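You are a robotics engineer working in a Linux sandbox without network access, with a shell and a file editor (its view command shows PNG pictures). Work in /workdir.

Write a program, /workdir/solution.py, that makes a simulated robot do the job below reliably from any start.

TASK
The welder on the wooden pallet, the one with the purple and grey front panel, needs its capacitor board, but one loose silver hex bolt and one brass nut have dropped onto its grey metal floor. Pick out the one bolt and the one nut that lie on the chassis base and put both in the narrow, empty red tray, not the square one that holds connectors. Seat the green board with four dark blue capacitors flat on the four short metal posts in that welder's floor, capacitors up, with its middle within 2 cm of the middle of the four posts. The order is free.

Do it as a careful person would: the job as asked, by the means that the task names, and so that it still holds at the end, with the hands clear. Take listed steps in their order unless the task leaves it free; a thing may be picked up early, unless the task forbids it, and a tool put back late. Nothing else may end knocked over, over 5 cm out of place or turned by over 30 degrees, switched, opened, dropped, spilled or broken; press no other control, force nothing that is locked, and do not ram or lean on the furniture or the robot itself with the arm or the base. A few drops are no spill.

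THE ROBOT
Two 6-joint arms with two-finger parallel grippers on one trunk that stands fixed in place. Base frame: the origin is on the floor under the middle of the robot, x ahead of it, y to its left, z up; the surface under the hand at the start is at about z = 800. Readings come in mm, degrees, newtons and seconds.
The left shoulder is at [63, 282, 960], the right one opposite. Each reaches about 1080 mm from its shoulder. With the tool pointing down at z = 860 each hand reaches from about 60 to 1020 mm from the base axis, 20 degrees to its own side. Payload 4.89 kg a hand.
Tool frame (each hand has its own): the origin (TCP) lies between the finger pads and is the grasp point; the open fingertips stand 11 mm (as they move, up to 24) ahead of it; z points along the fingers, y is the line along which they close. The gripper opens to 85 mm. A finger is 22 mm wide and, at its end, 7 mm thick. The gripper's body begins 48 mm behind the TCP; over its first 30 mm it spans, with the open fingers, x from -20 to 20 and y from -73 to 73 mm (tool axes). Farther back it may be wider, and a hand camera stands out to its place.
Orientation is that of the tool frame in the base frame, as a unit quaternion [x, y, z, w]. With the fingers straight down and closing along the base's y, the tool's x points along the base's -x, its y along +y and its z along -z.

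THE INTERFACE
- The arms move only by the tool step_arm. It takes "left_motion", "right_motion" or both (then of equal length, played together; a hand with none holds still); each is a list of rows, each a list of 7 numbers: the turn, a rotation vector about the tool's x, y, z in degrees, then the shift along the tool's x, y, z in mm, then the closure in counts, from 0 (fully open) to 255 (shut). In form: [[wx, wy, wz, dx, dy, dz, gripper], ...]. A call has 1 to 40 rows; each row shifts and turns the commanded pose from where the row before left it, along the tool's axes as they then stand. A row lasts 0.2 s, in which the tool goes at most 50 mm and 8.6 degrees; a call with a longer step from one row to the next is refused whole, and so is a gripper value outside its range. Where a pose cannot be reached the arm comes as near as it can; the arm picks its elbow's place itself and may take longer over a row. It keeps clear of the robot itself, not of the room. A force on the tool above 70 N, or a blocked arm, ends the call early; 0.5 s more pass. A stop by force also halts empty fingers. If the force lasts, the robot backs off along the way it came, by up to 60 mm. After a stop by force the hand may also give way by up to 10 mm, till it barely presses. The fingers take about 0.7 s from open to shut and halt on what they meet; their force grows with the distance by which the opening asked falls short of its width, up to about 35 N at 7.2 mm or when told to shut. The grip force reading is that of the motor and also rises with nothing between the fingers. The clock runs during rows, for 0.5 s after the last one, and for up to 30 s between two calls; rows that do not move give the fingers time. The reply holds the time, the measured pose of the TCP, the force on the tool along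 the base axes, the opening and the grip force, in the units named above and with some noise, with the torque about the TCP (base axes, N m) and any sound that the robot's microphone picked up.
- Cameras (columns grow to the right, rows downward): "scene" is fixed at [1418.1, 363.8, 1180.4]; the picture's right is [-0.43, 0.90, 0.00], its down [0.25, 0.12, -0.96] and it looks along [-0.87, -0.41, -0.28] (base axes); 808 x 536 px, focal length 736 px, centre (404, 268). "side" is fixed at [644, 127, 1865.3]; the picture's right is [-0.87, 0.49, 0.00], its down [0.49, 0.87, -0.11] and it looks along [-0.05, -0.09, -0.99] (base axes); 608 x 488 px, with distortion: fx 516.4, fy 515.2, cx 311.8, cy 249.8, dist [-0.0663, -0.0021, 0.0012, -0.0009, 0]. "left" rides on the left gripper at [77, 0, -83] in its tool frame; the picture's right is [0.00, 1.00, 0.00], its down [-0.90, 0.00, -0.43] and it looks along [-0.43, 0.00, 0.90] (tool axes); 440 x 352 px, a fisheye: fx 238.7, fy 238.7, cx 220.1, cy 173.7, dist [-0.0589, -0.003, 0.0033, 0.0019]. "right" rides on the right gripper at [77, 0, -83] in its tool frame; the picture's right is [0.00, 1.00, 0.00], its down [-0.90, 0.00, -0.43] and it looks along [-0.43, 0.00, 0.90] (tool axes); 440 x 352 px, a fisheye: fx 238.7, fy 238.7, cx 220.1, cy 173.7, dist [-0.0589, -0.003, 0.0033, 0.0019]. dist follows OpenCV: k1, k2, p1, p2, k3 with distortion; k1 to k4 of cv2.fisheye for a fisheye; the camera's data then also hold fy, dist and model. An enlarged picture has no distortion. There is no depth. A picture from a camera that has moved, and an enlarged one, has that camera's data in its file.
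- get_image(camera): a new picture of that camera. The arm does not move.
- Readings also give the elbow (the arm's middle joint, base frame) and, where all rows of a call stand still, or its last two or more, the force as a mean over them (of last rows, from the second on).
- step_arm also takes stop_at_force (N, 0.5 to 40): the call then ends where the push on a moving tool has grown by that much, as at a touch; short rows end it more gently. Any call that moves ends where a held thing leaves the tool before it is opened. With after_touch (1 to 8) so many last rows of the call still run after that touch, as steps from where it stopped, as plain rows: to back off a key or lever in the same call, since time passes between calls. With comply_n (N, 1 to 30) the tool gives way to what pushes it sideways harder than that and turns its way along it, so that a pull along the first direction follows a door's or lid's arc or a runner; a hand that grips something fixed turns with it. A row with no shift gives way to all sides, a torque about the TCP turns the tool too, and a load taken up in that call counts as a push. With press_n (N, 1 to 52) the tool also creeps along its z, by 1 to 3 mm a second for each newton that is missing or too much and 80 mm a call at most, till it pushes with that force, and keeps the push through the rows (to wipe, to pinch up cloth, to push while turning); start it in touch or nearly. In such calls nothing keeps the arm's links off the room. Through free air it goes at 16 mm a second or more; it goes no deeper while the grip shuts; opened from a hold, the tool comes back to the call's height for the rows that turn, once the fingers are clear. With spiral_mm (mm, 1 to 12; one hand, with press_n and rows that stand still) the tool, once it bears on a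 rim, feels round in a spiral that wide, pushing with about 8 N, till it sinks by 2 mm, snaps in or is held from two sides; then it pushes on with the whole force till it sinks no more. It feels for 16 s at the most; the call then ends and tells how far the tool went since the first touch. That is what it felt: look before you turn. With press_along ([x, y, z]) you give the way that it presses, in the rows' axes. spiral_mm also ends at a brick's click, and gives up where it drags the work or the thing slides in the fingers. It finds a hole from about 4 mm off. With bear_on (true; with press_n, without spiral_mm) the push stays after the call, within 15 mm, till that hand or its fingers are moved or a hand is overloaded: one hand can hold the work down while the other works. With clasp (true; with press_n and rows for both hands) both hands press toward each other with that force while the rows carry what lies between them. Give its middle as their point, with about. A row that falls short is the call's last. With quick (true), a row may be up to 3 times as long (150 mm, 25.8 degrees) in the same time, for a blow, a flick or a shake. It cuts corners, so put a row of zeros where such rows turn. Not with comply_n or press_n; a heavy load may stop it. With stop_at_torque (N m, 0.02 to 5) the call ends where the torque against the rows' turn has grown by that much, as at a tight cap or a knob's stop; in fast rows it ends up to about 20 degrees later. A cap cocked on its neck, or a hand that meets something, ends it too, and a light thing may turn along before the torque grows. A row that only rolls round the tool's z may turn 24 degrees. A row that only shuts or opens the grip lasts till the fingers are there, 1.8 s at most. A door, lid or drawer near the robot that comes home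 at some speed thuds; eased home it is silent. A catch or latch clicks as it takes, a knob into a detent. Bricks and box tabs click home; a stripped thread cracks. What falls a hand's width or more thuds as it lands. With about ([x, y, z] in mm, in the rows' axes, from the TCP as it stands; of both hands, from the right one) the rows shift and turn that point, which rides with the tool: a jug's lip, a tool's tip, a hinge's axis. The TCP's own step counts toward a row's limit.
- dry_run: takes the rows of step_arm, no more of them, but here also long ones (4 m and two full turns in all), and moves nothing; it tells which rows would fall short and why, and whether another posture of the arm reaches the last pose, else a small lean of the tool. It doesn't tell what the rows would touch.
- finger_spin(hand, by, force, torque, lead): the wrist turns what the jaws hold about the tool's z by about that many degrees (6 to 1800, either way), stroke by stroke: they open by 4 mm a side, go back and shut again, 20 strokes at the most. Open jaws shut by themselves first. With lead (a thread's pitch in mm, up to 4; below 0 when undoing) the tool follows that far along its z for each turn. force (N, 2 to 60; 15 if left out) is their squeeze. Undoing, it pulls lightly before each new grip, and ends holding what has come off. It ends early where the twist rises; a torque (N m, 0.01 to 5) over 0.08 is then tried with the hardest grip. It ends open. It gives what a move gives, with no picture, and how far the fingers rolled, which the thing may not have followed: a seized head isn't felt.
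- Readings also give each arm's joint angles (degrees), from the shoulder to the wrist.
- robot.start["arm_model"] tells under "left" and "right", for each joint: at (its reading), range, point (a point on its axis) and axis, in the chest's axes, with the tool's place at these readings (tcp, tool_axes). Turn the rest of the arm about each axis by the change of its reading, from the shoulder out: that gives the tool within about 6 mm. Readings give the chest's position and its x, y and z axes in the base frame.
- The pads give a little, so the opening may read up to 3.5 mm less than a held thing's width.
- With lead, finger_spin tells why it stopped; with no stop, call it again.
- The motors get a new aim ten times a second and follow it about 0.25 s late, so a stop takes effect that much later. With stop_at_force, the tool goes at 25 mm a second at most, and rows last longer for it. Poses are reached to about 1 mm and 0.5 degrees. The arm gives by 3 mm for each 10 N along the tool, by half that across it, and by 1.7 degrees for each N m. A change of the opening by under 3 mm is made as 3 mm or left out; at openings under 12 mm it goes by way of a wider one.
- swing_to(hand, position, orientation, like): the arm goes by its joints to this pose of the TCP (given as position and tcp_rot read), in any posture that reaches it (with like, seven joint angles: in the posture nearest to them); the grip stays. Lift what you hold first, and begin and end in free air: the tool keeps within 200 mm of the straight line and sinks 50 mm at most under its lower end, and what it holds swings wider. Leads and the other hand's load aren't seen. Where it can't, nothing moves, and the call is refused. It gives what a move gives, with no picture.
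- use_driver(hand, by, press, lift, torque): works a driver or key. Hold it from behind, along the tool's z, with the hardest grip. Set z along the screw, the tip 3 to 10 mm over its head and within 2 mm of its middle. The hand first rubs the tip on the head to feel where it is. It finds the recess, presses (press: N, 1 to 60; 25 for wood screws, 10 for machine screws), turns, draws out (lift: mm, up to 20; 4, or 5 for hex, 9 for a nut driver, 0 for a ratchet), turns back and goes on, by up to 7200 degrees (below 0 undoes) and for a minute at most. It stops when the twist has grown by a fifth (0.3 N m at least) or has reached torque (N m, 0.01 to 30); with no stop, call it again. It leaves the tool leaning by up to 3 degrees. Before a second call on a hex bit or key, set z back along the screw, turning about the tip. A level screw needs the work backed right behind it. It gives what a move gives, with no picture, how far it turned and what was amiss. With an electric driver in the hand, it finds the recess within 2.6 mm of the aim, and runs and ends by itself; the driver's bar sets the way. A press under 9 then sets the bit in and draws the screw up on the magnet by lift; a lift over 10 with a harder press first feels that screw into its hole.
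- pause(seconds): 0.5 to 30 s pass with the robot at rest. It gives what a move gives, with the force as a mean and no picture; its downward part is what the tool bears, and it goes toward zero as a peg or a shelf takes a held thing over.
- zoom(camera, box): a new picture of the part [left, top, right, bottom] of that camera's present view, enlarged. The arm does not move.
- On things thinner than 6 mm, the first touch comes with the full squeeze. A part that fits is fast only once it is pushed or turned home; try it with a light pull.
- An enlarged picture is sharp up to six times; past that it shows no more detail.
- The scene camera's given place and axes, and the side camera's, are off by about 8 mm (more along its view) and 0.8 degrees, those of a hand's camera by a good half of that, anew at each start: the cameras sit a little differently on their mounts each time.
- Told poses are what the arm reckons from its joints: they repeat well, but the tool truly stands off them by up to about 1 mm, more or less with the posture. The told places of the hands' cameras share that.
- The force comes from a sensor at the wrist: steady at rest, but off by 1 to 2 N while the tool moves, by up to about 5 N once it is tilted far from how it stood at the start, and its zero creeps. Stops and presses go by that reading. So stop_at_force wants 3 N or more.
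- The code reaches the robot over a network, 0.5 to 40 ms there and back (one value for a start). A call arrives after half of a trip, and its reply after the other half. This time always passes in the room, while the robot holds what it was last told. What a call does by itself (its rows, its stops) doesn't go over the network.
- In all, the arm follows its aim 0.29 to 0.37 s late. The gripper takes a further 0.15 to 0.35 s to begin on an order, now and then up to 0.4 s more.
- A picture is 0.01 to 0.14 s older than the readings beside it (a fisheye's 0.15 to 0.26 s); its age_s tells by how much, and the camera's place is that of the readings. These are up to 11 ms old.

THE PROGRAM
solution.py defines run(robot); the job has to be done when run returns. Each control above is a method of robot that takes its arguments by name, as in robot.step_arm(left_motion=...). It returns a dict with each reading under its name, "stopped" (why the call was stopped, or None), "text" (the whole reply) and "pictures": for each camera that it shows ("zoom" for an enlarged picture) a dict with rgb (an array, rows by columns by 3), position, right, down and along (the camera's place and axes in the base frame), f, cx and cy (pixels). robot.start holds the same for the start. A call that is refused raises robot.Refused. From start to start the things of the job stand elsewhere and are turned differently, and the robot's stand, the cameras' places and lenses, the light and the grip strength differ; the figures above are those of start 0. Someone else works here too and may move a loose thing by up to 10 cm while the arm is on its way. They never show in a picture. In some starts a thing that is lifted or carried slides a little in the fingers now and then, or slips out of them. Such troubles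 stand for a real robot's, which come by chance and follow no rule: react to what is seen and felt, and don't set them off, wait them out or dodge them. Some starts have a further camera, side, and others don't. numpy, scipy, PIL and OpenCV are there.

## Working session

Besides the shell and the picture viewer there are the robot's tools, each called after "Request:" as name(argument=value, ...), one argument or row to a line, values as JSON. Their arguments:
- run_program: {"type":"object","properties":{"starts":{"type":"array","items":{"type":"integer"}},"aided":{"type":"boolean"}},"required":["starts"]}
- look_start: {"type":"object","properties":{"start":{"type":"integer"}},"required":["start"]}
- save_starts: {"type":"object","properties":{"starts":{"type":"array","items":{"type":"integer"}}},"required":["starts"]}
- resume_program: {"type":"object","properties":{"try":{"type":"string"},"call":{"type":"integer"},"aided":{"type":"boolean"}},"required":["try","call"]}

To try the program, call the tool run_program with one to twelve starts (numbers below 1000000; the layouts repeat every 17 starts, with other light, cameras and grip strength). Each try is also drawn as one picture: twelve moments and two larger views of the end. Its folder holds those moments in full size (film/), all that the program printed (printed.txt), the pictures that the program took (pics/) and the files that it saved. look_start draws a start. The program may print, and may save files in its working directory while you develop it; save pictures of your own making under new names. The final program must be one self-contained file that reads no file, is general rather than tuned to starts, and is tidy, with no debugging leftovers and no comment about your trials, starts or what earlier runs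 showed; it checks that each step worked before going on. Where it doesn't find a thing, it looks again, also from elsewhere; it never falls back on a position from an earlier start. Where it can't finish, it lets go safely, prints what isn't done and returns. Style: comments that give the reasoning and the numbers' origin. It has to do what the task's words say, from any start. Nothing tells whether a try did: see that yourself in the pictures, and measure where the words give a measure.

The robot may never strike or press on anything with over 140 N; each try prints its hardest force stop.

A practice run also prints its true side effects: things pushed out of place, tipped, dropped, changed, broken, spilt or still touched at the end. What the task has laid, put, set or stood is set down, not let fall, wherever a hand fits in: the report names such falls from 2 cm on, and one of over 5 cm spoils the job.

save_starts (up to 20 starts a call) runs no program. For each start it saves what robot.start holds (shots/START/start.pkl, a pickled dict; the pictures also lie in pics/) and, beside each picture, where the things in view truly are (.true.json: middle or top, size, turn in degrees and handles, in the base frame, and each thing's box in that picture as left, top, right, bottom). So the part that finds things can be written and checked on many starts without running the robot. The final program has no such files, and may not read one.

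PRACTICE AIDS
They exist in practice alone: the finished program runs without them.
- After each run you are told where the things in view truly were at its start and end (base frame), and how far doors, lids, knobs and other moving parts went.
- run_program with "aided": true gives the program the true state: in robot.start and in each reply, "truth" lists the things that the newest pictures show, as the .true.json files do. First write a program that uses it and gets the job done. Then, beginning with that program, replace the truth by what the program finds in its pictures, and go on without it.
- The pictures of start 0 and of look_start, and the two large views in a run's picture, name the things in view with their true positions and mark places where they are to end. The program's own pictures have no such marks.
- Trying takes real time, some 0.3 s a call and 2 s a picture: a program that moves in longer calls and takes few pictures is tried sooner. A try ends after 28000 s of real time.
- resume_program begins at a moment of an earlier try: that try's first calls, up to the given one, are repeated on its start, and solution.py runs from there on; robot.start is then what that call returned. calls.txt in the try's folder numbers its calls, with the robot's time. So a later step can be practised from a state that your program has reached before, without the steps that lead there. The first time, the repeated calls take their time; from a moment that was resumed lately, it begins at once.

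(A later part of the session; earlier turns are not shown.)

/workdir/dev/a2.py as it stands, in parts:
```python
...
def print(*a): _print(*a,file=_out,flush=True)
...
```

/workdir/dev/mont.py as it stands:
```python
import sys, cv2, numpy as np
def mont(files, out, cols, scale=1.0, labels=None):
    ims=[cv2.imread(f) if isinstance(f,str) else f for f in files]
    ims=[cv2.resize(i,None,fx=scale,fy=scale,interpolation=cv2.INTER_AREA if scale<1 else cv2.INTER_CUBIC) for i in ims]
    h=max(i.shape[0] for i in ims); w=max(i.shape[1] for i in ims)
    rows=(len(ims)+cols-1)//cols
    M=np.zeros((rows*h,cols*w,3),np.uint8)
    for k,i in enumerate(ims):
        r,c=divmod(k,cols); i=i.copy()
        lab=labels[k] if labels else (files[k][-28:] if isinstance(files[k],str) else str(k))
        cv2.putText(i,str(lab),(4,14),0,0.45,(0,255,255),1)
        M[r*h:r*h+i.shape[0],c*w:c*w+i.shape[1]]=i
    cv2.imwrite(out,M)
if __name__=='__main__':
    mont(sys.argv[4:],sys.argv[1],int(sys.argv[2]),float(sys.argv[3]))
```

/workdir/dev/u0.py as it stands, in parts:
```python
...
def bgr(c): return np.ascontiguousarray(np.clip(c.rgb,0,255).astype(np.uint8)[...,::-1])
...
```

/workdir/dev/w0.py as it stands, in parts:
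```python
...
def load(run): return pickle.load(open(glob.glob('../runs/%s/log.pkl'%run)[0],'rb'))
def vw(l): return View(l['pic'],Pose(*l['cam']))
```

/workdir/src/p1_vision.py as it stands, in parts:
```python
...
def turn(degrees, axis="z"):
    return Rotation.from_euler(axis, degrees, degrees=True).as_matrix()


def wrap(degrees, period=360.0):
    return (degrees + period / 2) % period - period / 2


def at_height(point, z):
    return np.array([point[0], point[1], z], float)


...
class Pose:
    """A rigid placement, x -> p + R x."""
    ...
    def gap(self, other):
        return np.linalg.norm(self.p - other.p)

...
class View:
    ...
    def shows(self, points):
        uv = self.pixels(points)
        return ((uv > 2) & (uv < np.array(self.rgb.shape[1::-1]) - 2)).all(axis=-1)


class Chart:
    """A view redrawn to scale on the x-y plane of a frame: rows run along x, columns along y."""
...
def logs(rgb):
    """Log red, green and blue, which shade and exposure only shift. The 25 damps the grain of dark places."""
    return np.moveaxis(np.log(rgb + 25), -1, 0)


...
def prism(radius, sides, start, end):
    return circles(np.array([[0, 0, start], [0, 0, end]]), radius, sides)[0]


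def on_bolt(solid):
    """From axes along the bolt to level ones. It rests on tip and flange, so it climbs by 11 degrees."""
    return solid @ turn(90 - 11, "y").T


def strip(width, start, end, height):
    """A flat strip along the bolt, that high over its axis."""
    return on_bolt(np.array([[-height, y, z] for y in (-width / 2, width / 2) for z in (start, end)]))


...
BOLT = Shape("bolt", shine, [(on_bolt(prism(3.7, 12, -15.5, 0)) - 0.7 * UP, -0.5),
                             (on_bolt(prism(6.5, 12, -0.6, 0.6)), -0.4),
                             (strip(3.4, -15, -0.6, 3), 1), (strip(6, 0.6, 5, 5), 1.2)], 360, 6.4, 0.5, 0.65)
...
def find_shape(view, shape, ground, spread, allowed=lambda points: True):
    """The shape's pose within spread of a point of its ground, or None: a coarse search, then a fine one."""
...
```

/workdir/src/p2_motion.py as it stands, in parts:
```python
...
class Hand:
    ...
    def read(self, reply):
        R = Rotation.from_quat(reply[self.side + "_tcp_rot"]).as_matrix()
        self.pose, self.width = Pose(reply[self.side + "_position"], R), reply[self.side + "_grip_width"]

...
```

Request:
run_program(
  starts=[4,13,16],
  aided=true,
)

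```text
start 4: the program ran to its end; ended at 536 s after 273 calls; force stops 0; side effects: none; picture: runs/009_start4/film.png
truly, at the start (base frame, mm): hex bolt middle [947.0, -97.0, 814.0], turned -90.0 degrees; red bolt tray middle [553.0, 348.0, 811.0], turned 24.0 degrees; brass nut middle [956.0, -152.0, 813.0], turned -90.0 degrees; capacitor board middle [606.0, -84.0, 825.0], turned -90.0 degrees; welder chassis board standoffs top [961.0, -116.0, 820.0], turned -86.0 degrees; current knob middle [937.0, -296.0, 960.0], turned to 0.0 degrees (shut -135.0, open 135.0); driver bit middle [844.0, -214.0, 818.0], slid to 0.0 (shut 0.0, open 3.0); current twisted wires middle [970.0, -278.0, 1015.0]; connector housing middle [728.0, -436.0, 808.0], turned -56.0 degrees; current wire connector middle [969.0, -314.0, 1022.0], turned -105.0 degrees; connector housing middle [762.0, -436.0, 808.0], turned 44.0 degrees; screw dish middle [837.0, -136.0, 810.0], turned -90.0 degrees; red connector tray middle [745.0, -452.0, 811.0], turned -88.0 degrees; connector housing middle [728.0, -470.0, 808.0], turned -25.0 degrees; lamp twisted wires middle [993.0, -232.0, 1002.0]; lamp wire connector middle [994.0, -198.0, 1009.0], turned -113.0 degrees
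truly, at the end (base frame, mm): hex bolt middle [420.0, 101.0, 804.0], turned -172.0 degrees; red bolt tray middle [553.0, 348.0, 811.0], turned 24.0 degrees; brass nut middle [553.0, 323.0, 807.0], turned 79.0 degrees; capacitor board middle [606.0, -84.0, 825.0], turned -90.0 degrees; welder chassis board standoffs top [961.0, -116.0, 820.0], turned -86.0 degrees; hand brush middle [410.0, 770.0, 839.0], turned -86.0 degrees
truly, parts that move: current knob turns from -135 (shut) to 135 (open) degrees: 0 at the start, 0 to 0 on the way, 0 at the end; driver bit slides from 0 (shut) to 3 (open) mm: 0 at the start, 0 to 0 on the way, 0 at the end; breaker toggle turns from -25 (shut) to 25 (open) degrees: -25 at the start, -25 to -25 on the way, -25 at the end; left pallet stop turns from 0 (shut) to 175 (open) degrees: -0 at the start, -0 to -0 on the way, -0 at the end
bolt 0 P([951.1 -97.  816.4] y-0.0 t0.0) plan P([953.1 -96.9 835.4] y2.9 t166.0) 33
   held 12.8
bolt 1 P([420.6 100.7 806.4] y60.0 t0.0) plan P([422.3 103.5 825. ] y58.3 t170.0) 33
   held 11.2
bolt 2 P([419.4 102.4 806.4] y60.0 t0.0) plan P([421.1 105.2 825. ] y58.5 t170.0) 33
   held 12.8
bolt 3 P([420.5  96.1 806.4] y-60.0 t0.0) plan P([419.   98.9 825. ] y118.1 t170.0) 33
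   setback the bolt isn't where it was
bolt 4 P([419.9  95.8 806.4] y-62.5 t0.0) plan P([418.4  98.7 825. ] y118.1 t170.0) 33
   setback the bolt isn't where it was
bolt 5 P([420.   96.1 806.4] y-62.5 t0.0) plan P([418.4  99.  825. ] y118.1 t170.0) 33
   setback the bolt isn't where it was
bolt 6 P([420.2  95.6 806.4] y-62.5 t0.0) plan P([418.7  98.5 825. ] y118.1 t170.0) 33
   setback the bolt isn't where it was
bolt 7 P([419.7  95.6 806.4] y-65.0 t0.0) plan P([418.5  98.6 825. ] y113.1 t170.0) 33
   setback the bolt isn't where it was
nut 0 P([ 956.6 -152.   813.2] y2.5 t0.0) plan P([ 959.3 -151.8  835.2] y4.6 t168.0) 33
   held 13.2
nut 1 P([435.9 112.9 803.2] y12.5 t0.0) plan P([436.9 116.1 825. ] y72.8 t170.0) 33
   held 13.2
nut 2 P([863.9 -80.5 803.2] y45.0 t0.0) plan P([865.9 -78.  825. ] y50.9 t170.0) 33
   held 12.8
nut 3 P([835.  -80.4 803.2] y45.0 t0.0) plan P([834.1 -77.3 825. ] y106.7 t170.0) 33
   held 12.8
nut 4 P([810.1 -82.1 803.2] y-2.5 t0.0) plan P([811.4 -79.1 825. ] y67.2 t170.0) 33
   held 13.2
not seen in its place: nut, bolt, board

start 13: the program ran to its end; ended at 449 s after 230 calls; force stops 0; side effects: none; picture: runs/009_start13/film.png
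truly, at the start (base frame, mm): hex bolt middle [847.0, -47.0, 814.0], turned -90.0 degrees; red bolt tray middle [578.0, 221.0, 811.0], turned 75.0 degrees; brass nut middle [856.0, -102.0, 813.0], turned -90.0 degrees; capacitor board middle [485.0, -44.0, 825.0], turned -90.0 degrees; welder chassis board standoffs top [861.0, -66.0, 820.0], turned -86.0 degrees; current knob middle [837.0, -246.0, 960.0], turned to 0.0 degrees (shut -135.0, open 135.0); current wire connector middle [869.0, -264.0, 1022.0], turned -105.0 degrees; connector housing middle [628.0, -386.0, 808.0], turned -56.0 degrees; connector housing middle [662.0, -386.0, 808.0], turned 44.0 degrees; red connector tray middle [645.0, -402.0, 811.0], turned -88.0 degrees; current twisted wires middle [870.0, -228.0, 1015.0]; connector housing middle [628.0, -420.0, 808.0], turned -25.0 degrees; connector housing middle [662.0, -420.0, 808.0], turned -60.0 degrees; driver direction switch middle [822.0, -327.0, 843.0], turned to 0.0 degrees (shut 0.0, open 90.0); right pallet stop middle [758.0, -367.0, 800.0], turned to -0.0 degrees (shut 0.0, open 175.0); air screwdriver middle [790.0, -281.0, 819.0], turned 23.0 degrees
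truly, at the end (base frame, mm): 
truly, parts that move: current knob turns from -135 (shut) to 135 (open) degrees: 0 at the start, 0 to 0 on the way, 0 at the end; driver direction switch turns from 0 (shut) to 90 (open) degrees: 0 at the start, 0 to 0 on the way, 0 at the end; right pallet stop turns from 0 (shut) to 175 (open) degrees: -0 at the start, -0 to -0 on the way, -0 at the end; driver bit slides from 0 (shut) to 3 (open) mm: 0 at the start, 0 to 0 on the way, 0 at the end; fan rotor turns from 0 (shut) to 360 (open) degrees: -0 at the start, -0 to -0 on the way, -0 at the end; breaker toggle turns from -25 (shut) to 25 (open) degrees: -25 at the start, -25 to -25 on the way, -25 at the end; arc force knob turns from -135 (shut) to 135 (open) degrees: 0 at the start, 0 to 0 on the way, 0 at the end; left pallet stop turns from 0 (shut) to 175 (open) degrees: -0 at the start, -0 to -0 on the way, -0 at the end
bolt 0 P([851.4 -46.5 816.4] y-0.0 t0.0) plan P([854.7 -46.6 835. ] y-1.7 t170.0) 33
   held 12.9
bolt 1 P([419.4 122.  806.4] y-52.5 t0.0) plan P([417.6 124.7 825. ] y124.5 t170.0) 33
   setback the bolt isn't where it was
bolt 2 P([420.2 122.  806.4] y-47.5 t0.0) plan P([418.1 124.6 825. ] y129.4 t170.0) 33
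   setback the bolt isn't where it was
bolt 3 P([420.4 122.3 806.4] y-45.0 t0.0) plan P([418.1 124.7 825. ] y134.4 t170.0) 33
   setback the bolt isn't where it was
bolt 4 P([420.  122.1 806.4] y-50.0 t0.0) plan P([417.9 124.6 825. ] y129.4 t170.0) 33
   setback the bolt isn't where it was
bolt 5 P([420.3 122.3 806.4] y-45.0 t0.0) plan P([418.  124.6 825. ] y134.4 t170.0) 33
   setback the bolt isn't where it was
bolt 6 P([419.3 121.4 806.4] y-50.0 t0.0) plan P([417.3 123.9 825. ] y129.4 t170.0) 33
   setback the bolt isn't where it was
bolt 7 P([420.2 122.3 806.4] y-45.0 t0.0) plan P([417.9 124.6 825. ] y134.4 t170.0) 33
   setback the bolt isn't where it was
nut 0 P([ 855.9 -101.8  813.2] y-2.5 t0.0) plan P([ 859.2 -101.8  835. ] y-0.2 t170.0) 33
   held 12.9
nut 1 P([399.6 117.9 803.2] y25.0 t0.0) plan P([402.5 119.3 825. ] y25.7 t170.0) 33
   held 14.3
nut 2 P([765.4 -27.4 803.2] y15.0 t0.0) plan P([767.9 -25.2 825. ] y42.1 t170.0) 33
   held 14.8
nut 3 P([736.3 -30.  803.2] y32.5 t0.0) plan P([736.2 -26.7 825. ] y93.0 t170.0) 33
   held 13.2
nut 4 P([709.3 -30.7 803.2] y12.5 t0.0) plan P([710.2 -27.5 825. ] y73.9 t170.0) 33
   held 13.2
not seen in its place: nut, bolt, board

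start 16: the program ran to its end; ended at 464 s after 264 calls; force stops 0; side effects: none; picture: runs/009_start16/film.png
truly, at the start (base frame, mm): hex bolt middle [897.0, -97.0, 814.0], turned -90.0 degrees; red bolt tray middle [592.0, 320.0, 811.0], turned -153.0 degrees; brass nut middle [906.0, -152.0, 813.0], turned -90.0 degrees; capacitor board middle [522.0, -57.0, 825.0], turned -90.0 degrees; welder chassis board standoffs top [911.0, -116.0, 820.0], turned -86.0 degrees; driver bit middle [794.0, -214.0, 818.0], slid to 0.0 (shut 0.0, open 3.0); spade terminal middle [708.0, 112.0, 803.0], turned 134.0 degrees; connector housing middle [678.0, -436.0, 808.0], turned -56.0 degrees; screw dish middle [787.0, -136.0, 810.0], turned -90.0 degrees; spare black air screwdriver middle [734.0, 326.0, 821.0], turned 0.0 degrees; current knob middle [887.0, -296.0, 960.0], turned to 0.0 degrees (shut -135.0, open 135.0); connector housing middle [712.0, -436.0, 808.0], turned 44.0 degrees; red connector tray middle [695.0, -452.0, 811.0], turned -88.0 degrees; sleeved lead connector middle [712.0, 39.0, 803.0], turned 162.0 degrees; connector housing middle [678.0, -470.0, 808.0], turned -25.0 degrees; current twisted wires middle [920.0, -278.0, 1015.0]
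truly, at the end (base frame, mm): hex bolt middle [809.0, -76.0, 804.0], turned -108.0 degrees; red bolt tray middle [592.0, 320.0, 811.0], turned -153.0 degrees; brass nut middle [816.0, -67.0, 806.0], turned 120.0 degrees; capacitor board middle [522.0, -57.0, 825.0], turned -90.0 degrees; welder chassis board standoffs top [911.0, -116.0, 820.0], turned -86.0 degrees; hand brush middle [360.0, 770.0, 839.0], turned -86.0 degrees
truly, parts that move: driver bit slides from 0 (shut) to 3 (open) mm: 0 at the start, 0 to 0 on the way, 0 at the end; current knob turns from -135 (shut) to 135 (open) degrees: 0 at the start, 0 to 0 on the way, 0 at the end; fan rotor turns from 0 (shut) to 360 (open) degrees: -0 at the start, -0 to -0 on the way, -0 at the end; breaker toggle turns from -25 (shut) to 25 (open) degrees: -25 at the start, -25 to -25 on the way, -25 at the end; left pallet stop turns from 0 (shut) to 175 (open) degrees: -0 at the start, -0 to -0 on the way, -0 at the end; arc force knob turns from -135 (shut) to 135 (open) degrees: 0 at the start, 0 to 0 on the way, 0 at the end
bolt 0 P([901.4 -96.8 816.4] y-0.0 t0.0) plan P([904.6 -96.8 835. ] y-1.0 t170.0) 33
   held 12.7
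bolt 1 P([419.4 149.9 806.4] y65.0 t0.0) plan P([420.8 152.9 825. ] y65.8 t170.0) 33
   held 12.7
bolt 2 P([422.3 148.  806.4] y-25.0 t0.0) plan P([425.3 146.6 825. ] y-24.5 t170.0) 33
   held 12.7
bolt 3 P([421.6 149.2 806.4] y15.0 t0.0) plan P([424.8 150.1 825. ] y15.6 t170.0) 33
   held 12.7
bolt 4 P([814.9 -79.9 806.4] y-17.5 t0.0) plan P([809.4 -79.9 825.1] y62.2 t154.0) 41
   setback the bolt isn't where it was
bolt 5 P([814.6 -79.8 806.4] y-17.5 t0.0) plan P([809.  -79.8 825.1] y62.3 t154.0) 41
   setback the bolt isn't where it was
bolt 6 P([814.9 -79.6 806.4] y-17.5 t0.0) plan P([809.3 -79.6 825.1] y62.3 t154.0) 41
   setback the bolt isn't where it was
bolt 7 P([815.2 -79.8 806.4] y-17.5 t0.0) plan P([809.7 -79.8 825.1] y62.3 t154.0) 41
   setback the bolt isn't where it was
nut 0 P([ 906.4 -151.8  813.2] y-0.0 t0.0) plan P([ 909.6 -151.7  835. ] y0.6 t170.0) 33
   held 12.7
nut 1 P([418.3 150.2 803.2] y12.5 t0.0) plan P([419.4 153.3 825. ] y70.9 t170.0) 33
   held 12.7
nut 2 P([816.5 -66.6 803.2] y35.0 t0.0) plan P([818.8 -65.4 825.2] y28.0 t168.0) 33
   setback the fingers met something beside the nut
nut 3 P([816.6 -66.9 803.2] y37.5 t0.0) plan P([818.9 -65.7 825.2] y28.0 t168.0) 33
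   setback the fingers met something beside the nut
nut 4 P([816.2 -66.7 803.2] y37.5 t0.0) plan P([818.6 -65.4 825.2] y28.0 t168.0) 33
   setback the fingers met something beside the nut
not seen in its place: nut, bolt, board
```

```bash
cd /workdir && cat dev/u0.py dev/w0.py | head -60; python3 - <<'EOF'
import pickle
L=pickle.load(open('/workdir/runs/009_start13/log.pkl','rb'))
print(len(L)); print(L[14]['truth'])
EOF
grep -E "find_shape \( bolt|look" runs/009_start13/trace.txt | cut -c1-140 | sed -n 10,50p
```

```text
import pickle,glob,sys,time
exec(open('../src/p1_vision.py').read())
from mont import mont
np.set_printoptions(suppress=True, precision=2, linewidth=200)
AX=np.array([[0,1,0],[-.9027,0,-.4303],[-.4303,0,.9027]]); MOUNT=Pose([77,0,-82.5],Rotation.from_matrix(AX.T).as_matrix())
CH='welder chassis board standoffs'; CB='capacitor board'
def mk(l,err=Pose(),mode=0):
    R=l['R'] if mode==0 else told_camera(l['pic']).R@MOUNT.R.T
    return View(l['pic'],Pose(l['p'],R)*MOUNT*err)
def bgr(c): return np.ascontiguousarray(np.clip(c.rgb,0,255).astype(np.uint8)[...,::-1])
FILES=sorted(glob.glob('../runs/00[45]_*/log.pkl'))
from u0 import *
def load(run): return pickle.load(open(glob.glob('../runs/%s/log.pkl'%run)[0],'rb'))
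def vw(l): return View(l['pic'],Pose(*l['cam']))
56
[{'name': 'hex bolt', 'centre': [419.0, 127.0, 804.0], 'size': [13.0, 11.0, 21.0], 'yaw': -140.0, 'tilt': 101, 'foot_top_z': [797.0, 812.0]}, {'name': 'red bolt tray', 'centre': [578.0, 221.0, 811.0], 'size': [68.0, 105.0, 22.0], 'yaw': 75.0, 'tilt': 0, 'foot_top_z': [800.0, 822.0]}, {'name': 'brass nut', 'centre': [856.0, -102.0, 813.0], 'size': [13.0, 15.0, 6.0], 'yaw': -90.0, 'tilt': 0, 'foot_top_z': [810.0, 816.0]}, {'name': 'capacitor board', 'centre': [485.0, -44.0, 825.0], 'size': [126.0, 106.0, 51.0], 'yaw': -90.0, 'tilt': 0, 'foot_top_z': [800.0, 851.0]}, {'name': 'welder chassis board standoffs', 'top': [861.0, -66.0, 820.0], 'size': [132.0, 110.0], 'yaw': -86.0}, {'name': 'spade terminal', 'centre': [658.0, 162.0, 803.0], 'size': [16.0, 7.0, 6.0], 'yaw': 134.0, 'tilt': 0, 'foot_top_z': [800.0, 806.0]}, {'name': 'sleeved lead connector', 'centre': [662.0, 89.0, 803.0], 'size': [10.0, 10.0, 6.0], 'yaw': 162.0, 'tilt': 0, 'foot_top_z': [800.0, 806.0]}, {'name': 'hand brush', 'centre': [310.0, 820.0, 839.0], 'size': [284.0, 36.0, 78.0], 'yaw': -86.0, 'tilt': 0, 'foot_top_z': [800.0, 878.0], 'handles': [[304.0, 904.0, 863.0]]}, {'name': 'red lead', 'centre': [739.0, 96.0, 817.0], 'corners': [[820.0, 48.0, 842.0], [664.0, 156.0, 803.0], [664.0, 156.0, 803.0], [820.0, 48.0, 842.0]], 'top_z': 842.0}, {'name': 'sleeved lead', 'centre': [747.0, 69.0, 814.0], 'corners': [[827.0, 58.0, 821.0], [667.0, 88.0, 803.0], [667.0, 88.0, 803.0], [827.0, 58.0, 821.0]], 'top_z': 827.0}, {'name': 'left pallet stop', 'centre': [759.0, 267.0, 800.0], 'handles': [[764.0, 267.0, 806.0]], 'moves': 'turns', 'axis': [0.0, -1.0, 0.0], 'pivot': [740.0, 267.0, 806.0], 'now': -0.0, 'shut_open': [0.0, 175.0]}, {'name': 'spare black air screwdriver',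 'centre': [684.0, 376.0, 821.0], 'size': [36.0, 36.0, 243.0], 'yaw': 0.0, 'tilt': 90, 'foot_top_z': [798.0, 843.0]}]
  40.8    look 9
  45.6    look 10
  45.6    find_shape ( bolt [861.2 -66.  810. ] 110) -> P([851.4 -46.5 816.4] y-0.0 t0.0) 0.81 0.82
  52.9    look 11
  52.9    find_shape ( bolt [851.4 -46.5 810. ] 20) -> P([851.7 -46.8 816.4] y-0.0 t0.0) 0.76 0.75
  54.8    look 12
  54.8    find_shape ( bolt [851.7 -46.8 810. ] 20) -> P([851.9 -46.3 816.4] y-0.0 t0.0) 0.77 0.76
  87.6  look 13
  90.9  look 14
  94.3  look 15
  97.0  look 16
 100.1    look 17
 100.1    find_shape ( bolt [419.4 125.8 800. ] 20) -> P([419.4 122.  806.4] y-52.5 t0.0) 0.74 0.71
 107.9    look 18
 107.9    find_shape ( bolt [419.4 122.  800. ] 20) -> None 0.48 0.46
 115.7    look 19
 115.7    find_shape ( bolt [425.7 111.3 800. ] 20) -> P([420.2 122.  806.4] y-47.5 t0.0) 0.73 0.70
 123.4    look 20
 123.4    find_shape ( bolt [420.2 122.  800. ] 20) -> None 0.49 0.46
 131.9    look 21
 131.9    find_shape ( bolt [427.9 112.1 800. ] 20) -> P([420.4 122.3 806.4] y-45.0 t0.0) 0.74 0.70
 139.7    look 22
 139.7    find_shape ( bolt [420.4 122.3 800. ] 20) -> None 0.48 0.47
 147.7    look 23
 147.7    find_shape ( bolt [429.2 113.3 800. ] 20) -> P([420.  122.1 806.4] y-50.0 t0.0) 0.73 0.70
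 155.7    look 24
 155.7    find_shape ( bolt [420.  122.1 800. ] 20) -> None 0.50 0.46
 163.9    look 25
 163.9    find_shape ( bolt [428.1 112.5 800. ] 20) -> P([420.3 122.3 806.4] y-45.0 t0.0) 0.74 0.69
 171.9    look 26
 171.9    find_shape ( bolt [420.3 122.3 800. ] 20) -> None 0.49 0.47
 180.2    look 27
 180.2    find_shape ( bolt [428.6 113.4 800. ] 20) -> P([419.3 121.4 806.4] y-50.0 t0.0) 0.73 0.70
 188.0    look 28
 188.0    find_shape ( bolt [419.3 121.4 800. ] 20) -> None 0.49 0.45
 196.1    look 29
 196.1    find_shape ( bolt [427.2 112.6 800. ] 20) -> P([420.2 122.3 806.4] y-45.0 t0.0) 0.74 0.70
 203.8    look 30
 203.8    find_shape ( bolt [420.2 122.3 800. ] 20) -> None 0.48 0.46
 213.9    look 31
 221.9    look 32
```

```bash
cd /workdir/dev && cat mont.py && cat > b0.py <<'EOF'
from w0 import *
def bolt_truth(l):
    for t in l.get('truth') or []:
        if t['name']=='hex bolt': return t
S=[]
for run in ('009_start4','009_start13','009_start16'):
    for i,l in enumerate(load(run)):
        t=bolt_truth(l)
        if t and l['pic'].get('model')!='fisheye':
            v=vw(l); c=np.array(t['centre'])
            if v.shows(c) and np.linalg.norm(c-v.camera.p)<290: S.append((run,i,l,t))
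if __name__=='__main__':
    ims=[];last=None;seen=set()
    for run,i,l,t in S:
        v=vw(l); c=np.array(t['centre']); yaw=t['yaw']+90
        e=v.camera.p-c; az=wrap(np.degrees(np.arctan2(e[1],e[0]))-yaw); ob=np.degrees(np.arccos(e[2]/np.linalg.norm(e)))
        key=(run,round(c[0]/20),round(az/20),round(ob/8),round(np.linalg.norm(e)/40))
        if key in seen or c[2]>810: continue
        seen.add(key)
        ch=Chart(v,Pose(at_height(c,c[2]+1),turn(yaw)),20,0.25)
        im=bgr(ch).copy(); cv2.putText(im,'%s:%d az%d ob%d'%(run[9:],i,az,ob),(2,12),0,0.4,(0,255,255))
        ims.append(im)
    print(len(ims))
    n=8; ims+= [0*ims[0]]*(-len(ims)%n)
    cv2.imwrite('m1.png',np.vstack([np.hstack(ims[k:k+n]) for k in range(0,len(ims),n)]))
EOF
timeout 300 python3 b0.py
```

```text
import sys, cv2, numpy as np
def mont(files, out, cols, scale=1.0, labels=None):
    ims=[cv2.imread(f) if isinstance(f,str) else f for f in files]
    ims=[cv2.resize(i,None,fx=scale,fy=scale,interpolation=cv2.INTER_AREA if scale<1 else cv2.INTER_CUBIC) for i in ims]
    h=max(i.shape[0] for i in ims); w=max(i.shape[1] for i in ims)
    rows=(len(ims)+cols-1)//cols
    M=np.zeros((rows*h,cols*w,3),np.uint8)
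    for k,i in enumerate(ims):
        r,c=divmod(k,cols); i=i.copy()
        lab=labels[k] if labels else (files[k][-28:] if isinstance(files[k],str) else str(k))
        cv2.putText(i,str(lab),(4,14),0,0.45,(0,255,255),1)
        M[r*h:r*h+i.shape[0],c*w:c*w+i.shape[1]]=i
    cv2.imwrite(out,M)
if __name__=='__main__':
    mont(sys.argv[4:],sys.argv[1],int(sys.argv[2]),float(sys.argv[3]))
58
```

View /workdir/dev/m1.png

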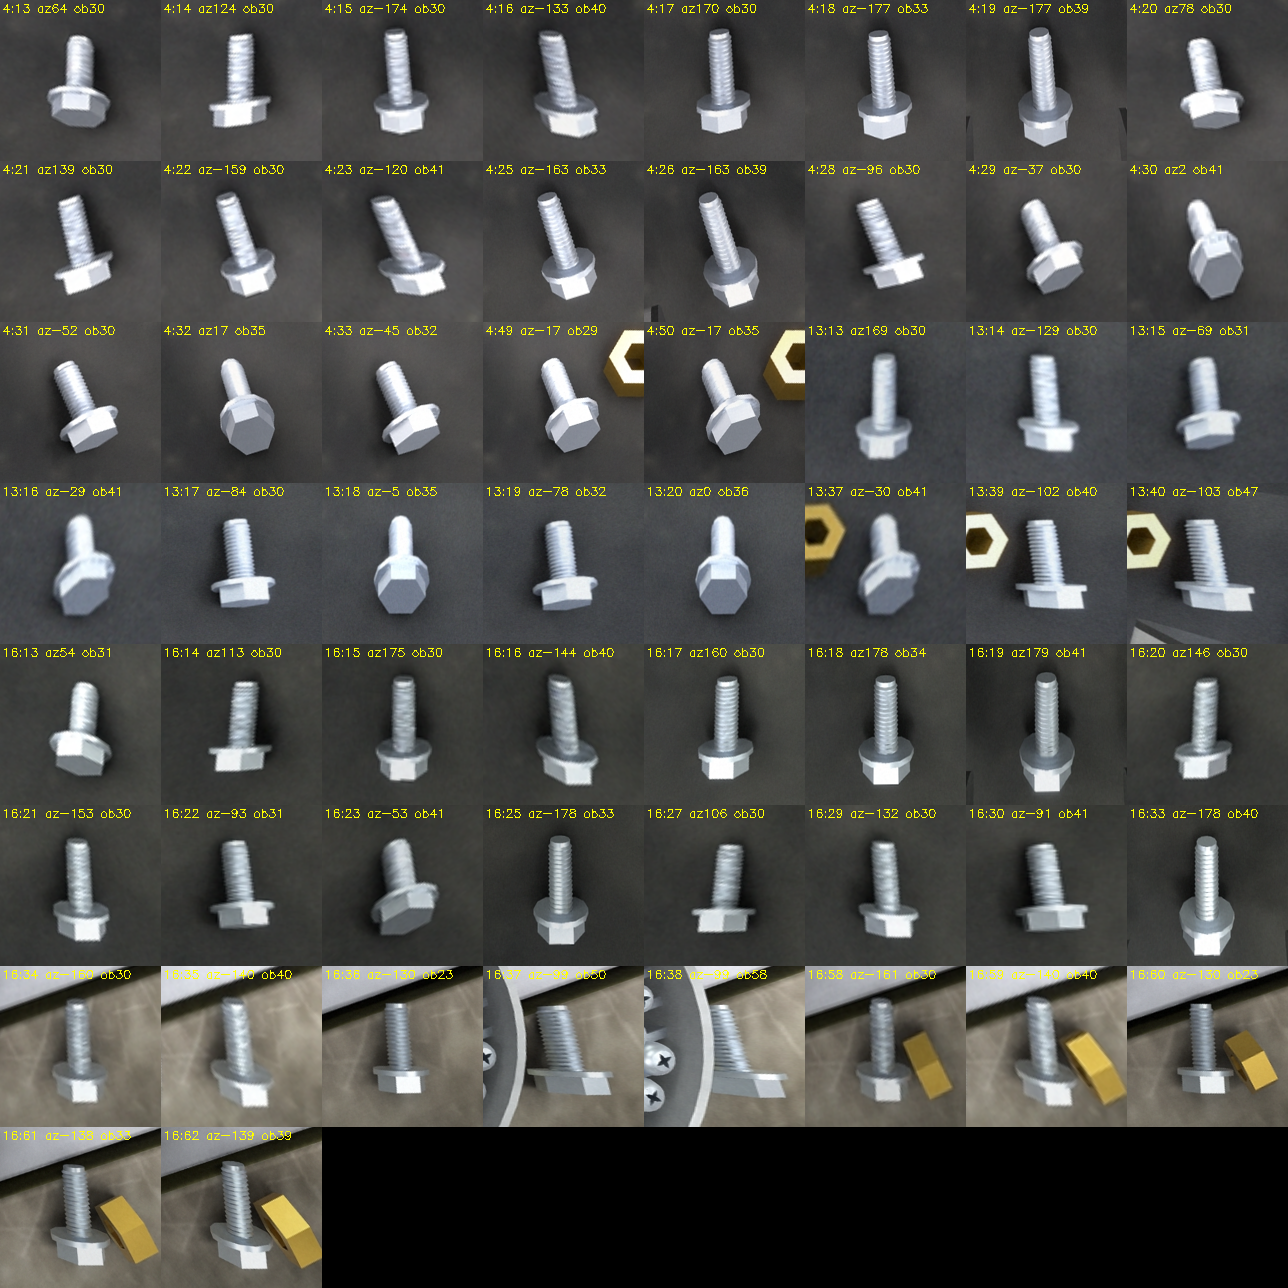

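```bash
cd /workdir/dev && cat > b1.py <<'EOF'
from b0 import *
def score(view, shape, ground, spread, allowed=lambda p: True):
    got=[]
    m0=globals()['match']
    import u0
    def m(*a):
        r=m0(*a); got.append(r); return r
    find_shape.__globals__['match']=m
    try: find_shape(view, shape._replace(least=0), ground, spread, allowed)
    finally: find_shape.__globals__['match']=m0
    return got[-1]
def flange(t):
    return Pose(t['centre'],turn(t['yaw']+90))((4.6,0,0))
shank=on_bolt(prism(3,12,-15,0)); fl=on_bolt(prism(6.5,12,-0.6,0.6)); head=on_bolt(prism(5.4,12,0.6,4.8))
V={'old':BOLT,
 'sil':BOLT._replace(solids=[(shank,1),(fl,1),(head,1)]),
 'sil2':BOLT._replace(solids=[(shank,0.9),(fl,0.7),(head,0.7),(strip(3.4,-15,-0.6,3),1),(strip(6,0.6,4.8,5),1.2)]),
}
if __name__=='__main__':
  for name,sh in V.items():
    rows=[]
    for run,i,l,t in S[::2]:
        c=np.array(t['centre']); 
        if c[2]>810: continue
        v=vw(l); val,p=score(v,sh,at_height(c,800),15)
        e=turn(-t['yaw']-90)@(p.p-flange(t))
        rows.append((val,e[0],e[1],wrap(p.yaw-t['yaw']-90),c[0]))
    rows=np.array(rows)
    for nm,m in (('mat',rows[:,4]<700),('pallet',rows[:,4]>700)):
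        r=rows[m]; print(name,nm,len(r),'score',np.percentile(r[:,0],[0,10,50,100]),'along',np.percentile(r[:,1],[0,10,50,90,100]),'across',np.percentile(r[:,2],[0,100]),'yaw',np.percentile(r[:,3],[0,10,90,100]))
EOF
timeout 550 python3 b1.py
```

```text
old mat 41 score [0.45 0.47 0.65 0.77] along [-7.   -6.3  -1.21  0.38  0.63] across [-5.34  3.4 ] yaw [-180.  -177.5   21.5  177.5]
old pallet 13 score [0.5  0.52 0.61 0.64] along [-11.44  -9.16   0.05   0.28   0.31] across [-11.85  -0.98] yaw [-8.5 -4.7  3.   4. ]
sil mat 41 score [0.86 0.88 0.9  0.94] along [-0.37 -0.02  0.66  1.4   1.79] across [-0.63  1.99] yaw [-1.5 -0.5 17.  19.5]
sil pallet 13 score [0.59 0.59 0.68 0.76] along [0.93 1.25 1.56 2.04 2.12] across [-1.15  1.56] yaw [-2.  -2.   5.5  6.5]
sil2 mat 41 score [0.86 0.89 0.92 0.95] along [-0.18  0.04  0.55  1.21  1.53] across [-0.65  1.81] yaw [-0.5  0.  17.  19. ]
sil2 pallet 13 score [0.59 0.6  0.71 0.79] along [0.78 1.04 1.32 1.8  1.88] across [-1.23  1.24] yaw [-2.  -2.   6.   6.5]
```

```bash
cd /workdir/dev && cat > b2.py <<'EOF'
from b1 import *
def ch(k):
    def f(rgb):
        r,g,b=logs(rgb); return b+k*(b-r)
    return f
import re
TR=[]
for run in ('007_start4','007_start6','007_start11','007_start13','007_start14','007_start15','007_start16'):
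    L=load(run); tx=open('../runs/%s/trace.txt'%run).read()
    for m in re.finditer(r'look (\d+)\n.*find_shape \( bolt \[[^\]]*804\. *\] \d+\) -> P\(\[([^\]]*)\] y(\S+) .* (\S+)\n',tx):
        TR.append((run,L[int(m.group(1))],np.array(m.group(2).split(),float),float(m.group(3)),float(m.group(4))))
print('tray old',[t[4] for t in TR])
for k in (0,1,2):
    sh=V['sil2']._replace(channel=ch(k))
    rows=[]
    for run,i,l,t in S[::3]:
        c=np.array(t['centre']); 
        if c[2]>810: continue
        v=vw(l); val,p=score(v,sh,at_height(c,800),15)
        e=turn(-t['yaw']-90)@(p.p-flange(t))
        rows.append((val,e[0],e[1],wrap(p.yaw-t['yaw']-90),c[0]))
    rows=np.array(rows)
    for nm,m in (('mat',rows[:,4]<700),('pallet',rows[:,4]>700)):
        r=rows[m]; print(k,nm,len(r),'score',np.percentile(r[:,0],[0,10,50,100]),'along',np.percentile(r[:,1],[0,50,100]),'across',np.percentile(r[:,2],[0,100]))
    r=[]
    for run,l,p,yaw,s in TR:
        val,q=score(vw(l),sh,at_height(p,804),15); r.append((val,q.gap(Pose(p))))
    print(k,'tray',np.array(r).T)
EOF
timeout 550 python3 b2.py
```

```text
tray old [0.72, 0.71, 0.79, 0.79, 0.79, 0.78, 0.76, 0.77, 0.74, 0.72, 0.78, 0.78, 0.75, 0.76]
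0 mat 26 score [0.86 0.89 0.91 0.95] along [-0.06  0.65  1.44] across [-0.79  1.99]
0 pallet 9 score [0.59 0.59 0.7  0.74] along [0.78 1.4  2.19] across [-0.84  1.24]
0 tray [[0.65 0.66 0.86 0.87 0.67 0.69 0.73 0.73 0.66 0.66 0.68 0.68 0.58 0.6 ]
 [1.95 1.8  1.41 1.77 1.9  1.8  1.77 1.8  1.95 2.15 1.6  1.77 2.12 1.8 ]]
1 mat 26 score [0.85 0.9  0.92 0.96] along [-0.06  0.65  1.44] across [-0.76  1.99]
1 pallet 9 score [0.67 0.67 0.75 0.81] along [0.86 1.48 2.19] across [-0.99  0.77]
1 tray [[0.74 0.75 0.92 0.92 0.77 0.78 0.82 0.81 0.75 0.75 0.77 0.76 0.67 0.68]
 [1.95 1.6  1.41 1.6  1.58 1.8  1.77 1.8  1.95 2.15 1.6  1.41 2.12 1.8 ]]
2 mat 26 score [0.85 0.91 0.93 0.96] along [-0.06  0.65  1.44] across [-0.76  1.99]
2 pallet 9 score [0.72 0.72 0.76 0.85] along [0.94 1.56 2.03] across [-1.08  0.69]
2 tray [[0.78 0.78 0.93 0.94 0.81 0.81 0.85 0.85 0.79 0.79 0.8  0.79 0.71 0.71]
 [1.95 1.95 1.41 1.41 1.68 1.8  1.77 1.8  1.95 2.15 1.6  1.77 2.12 1.8 ]]
```

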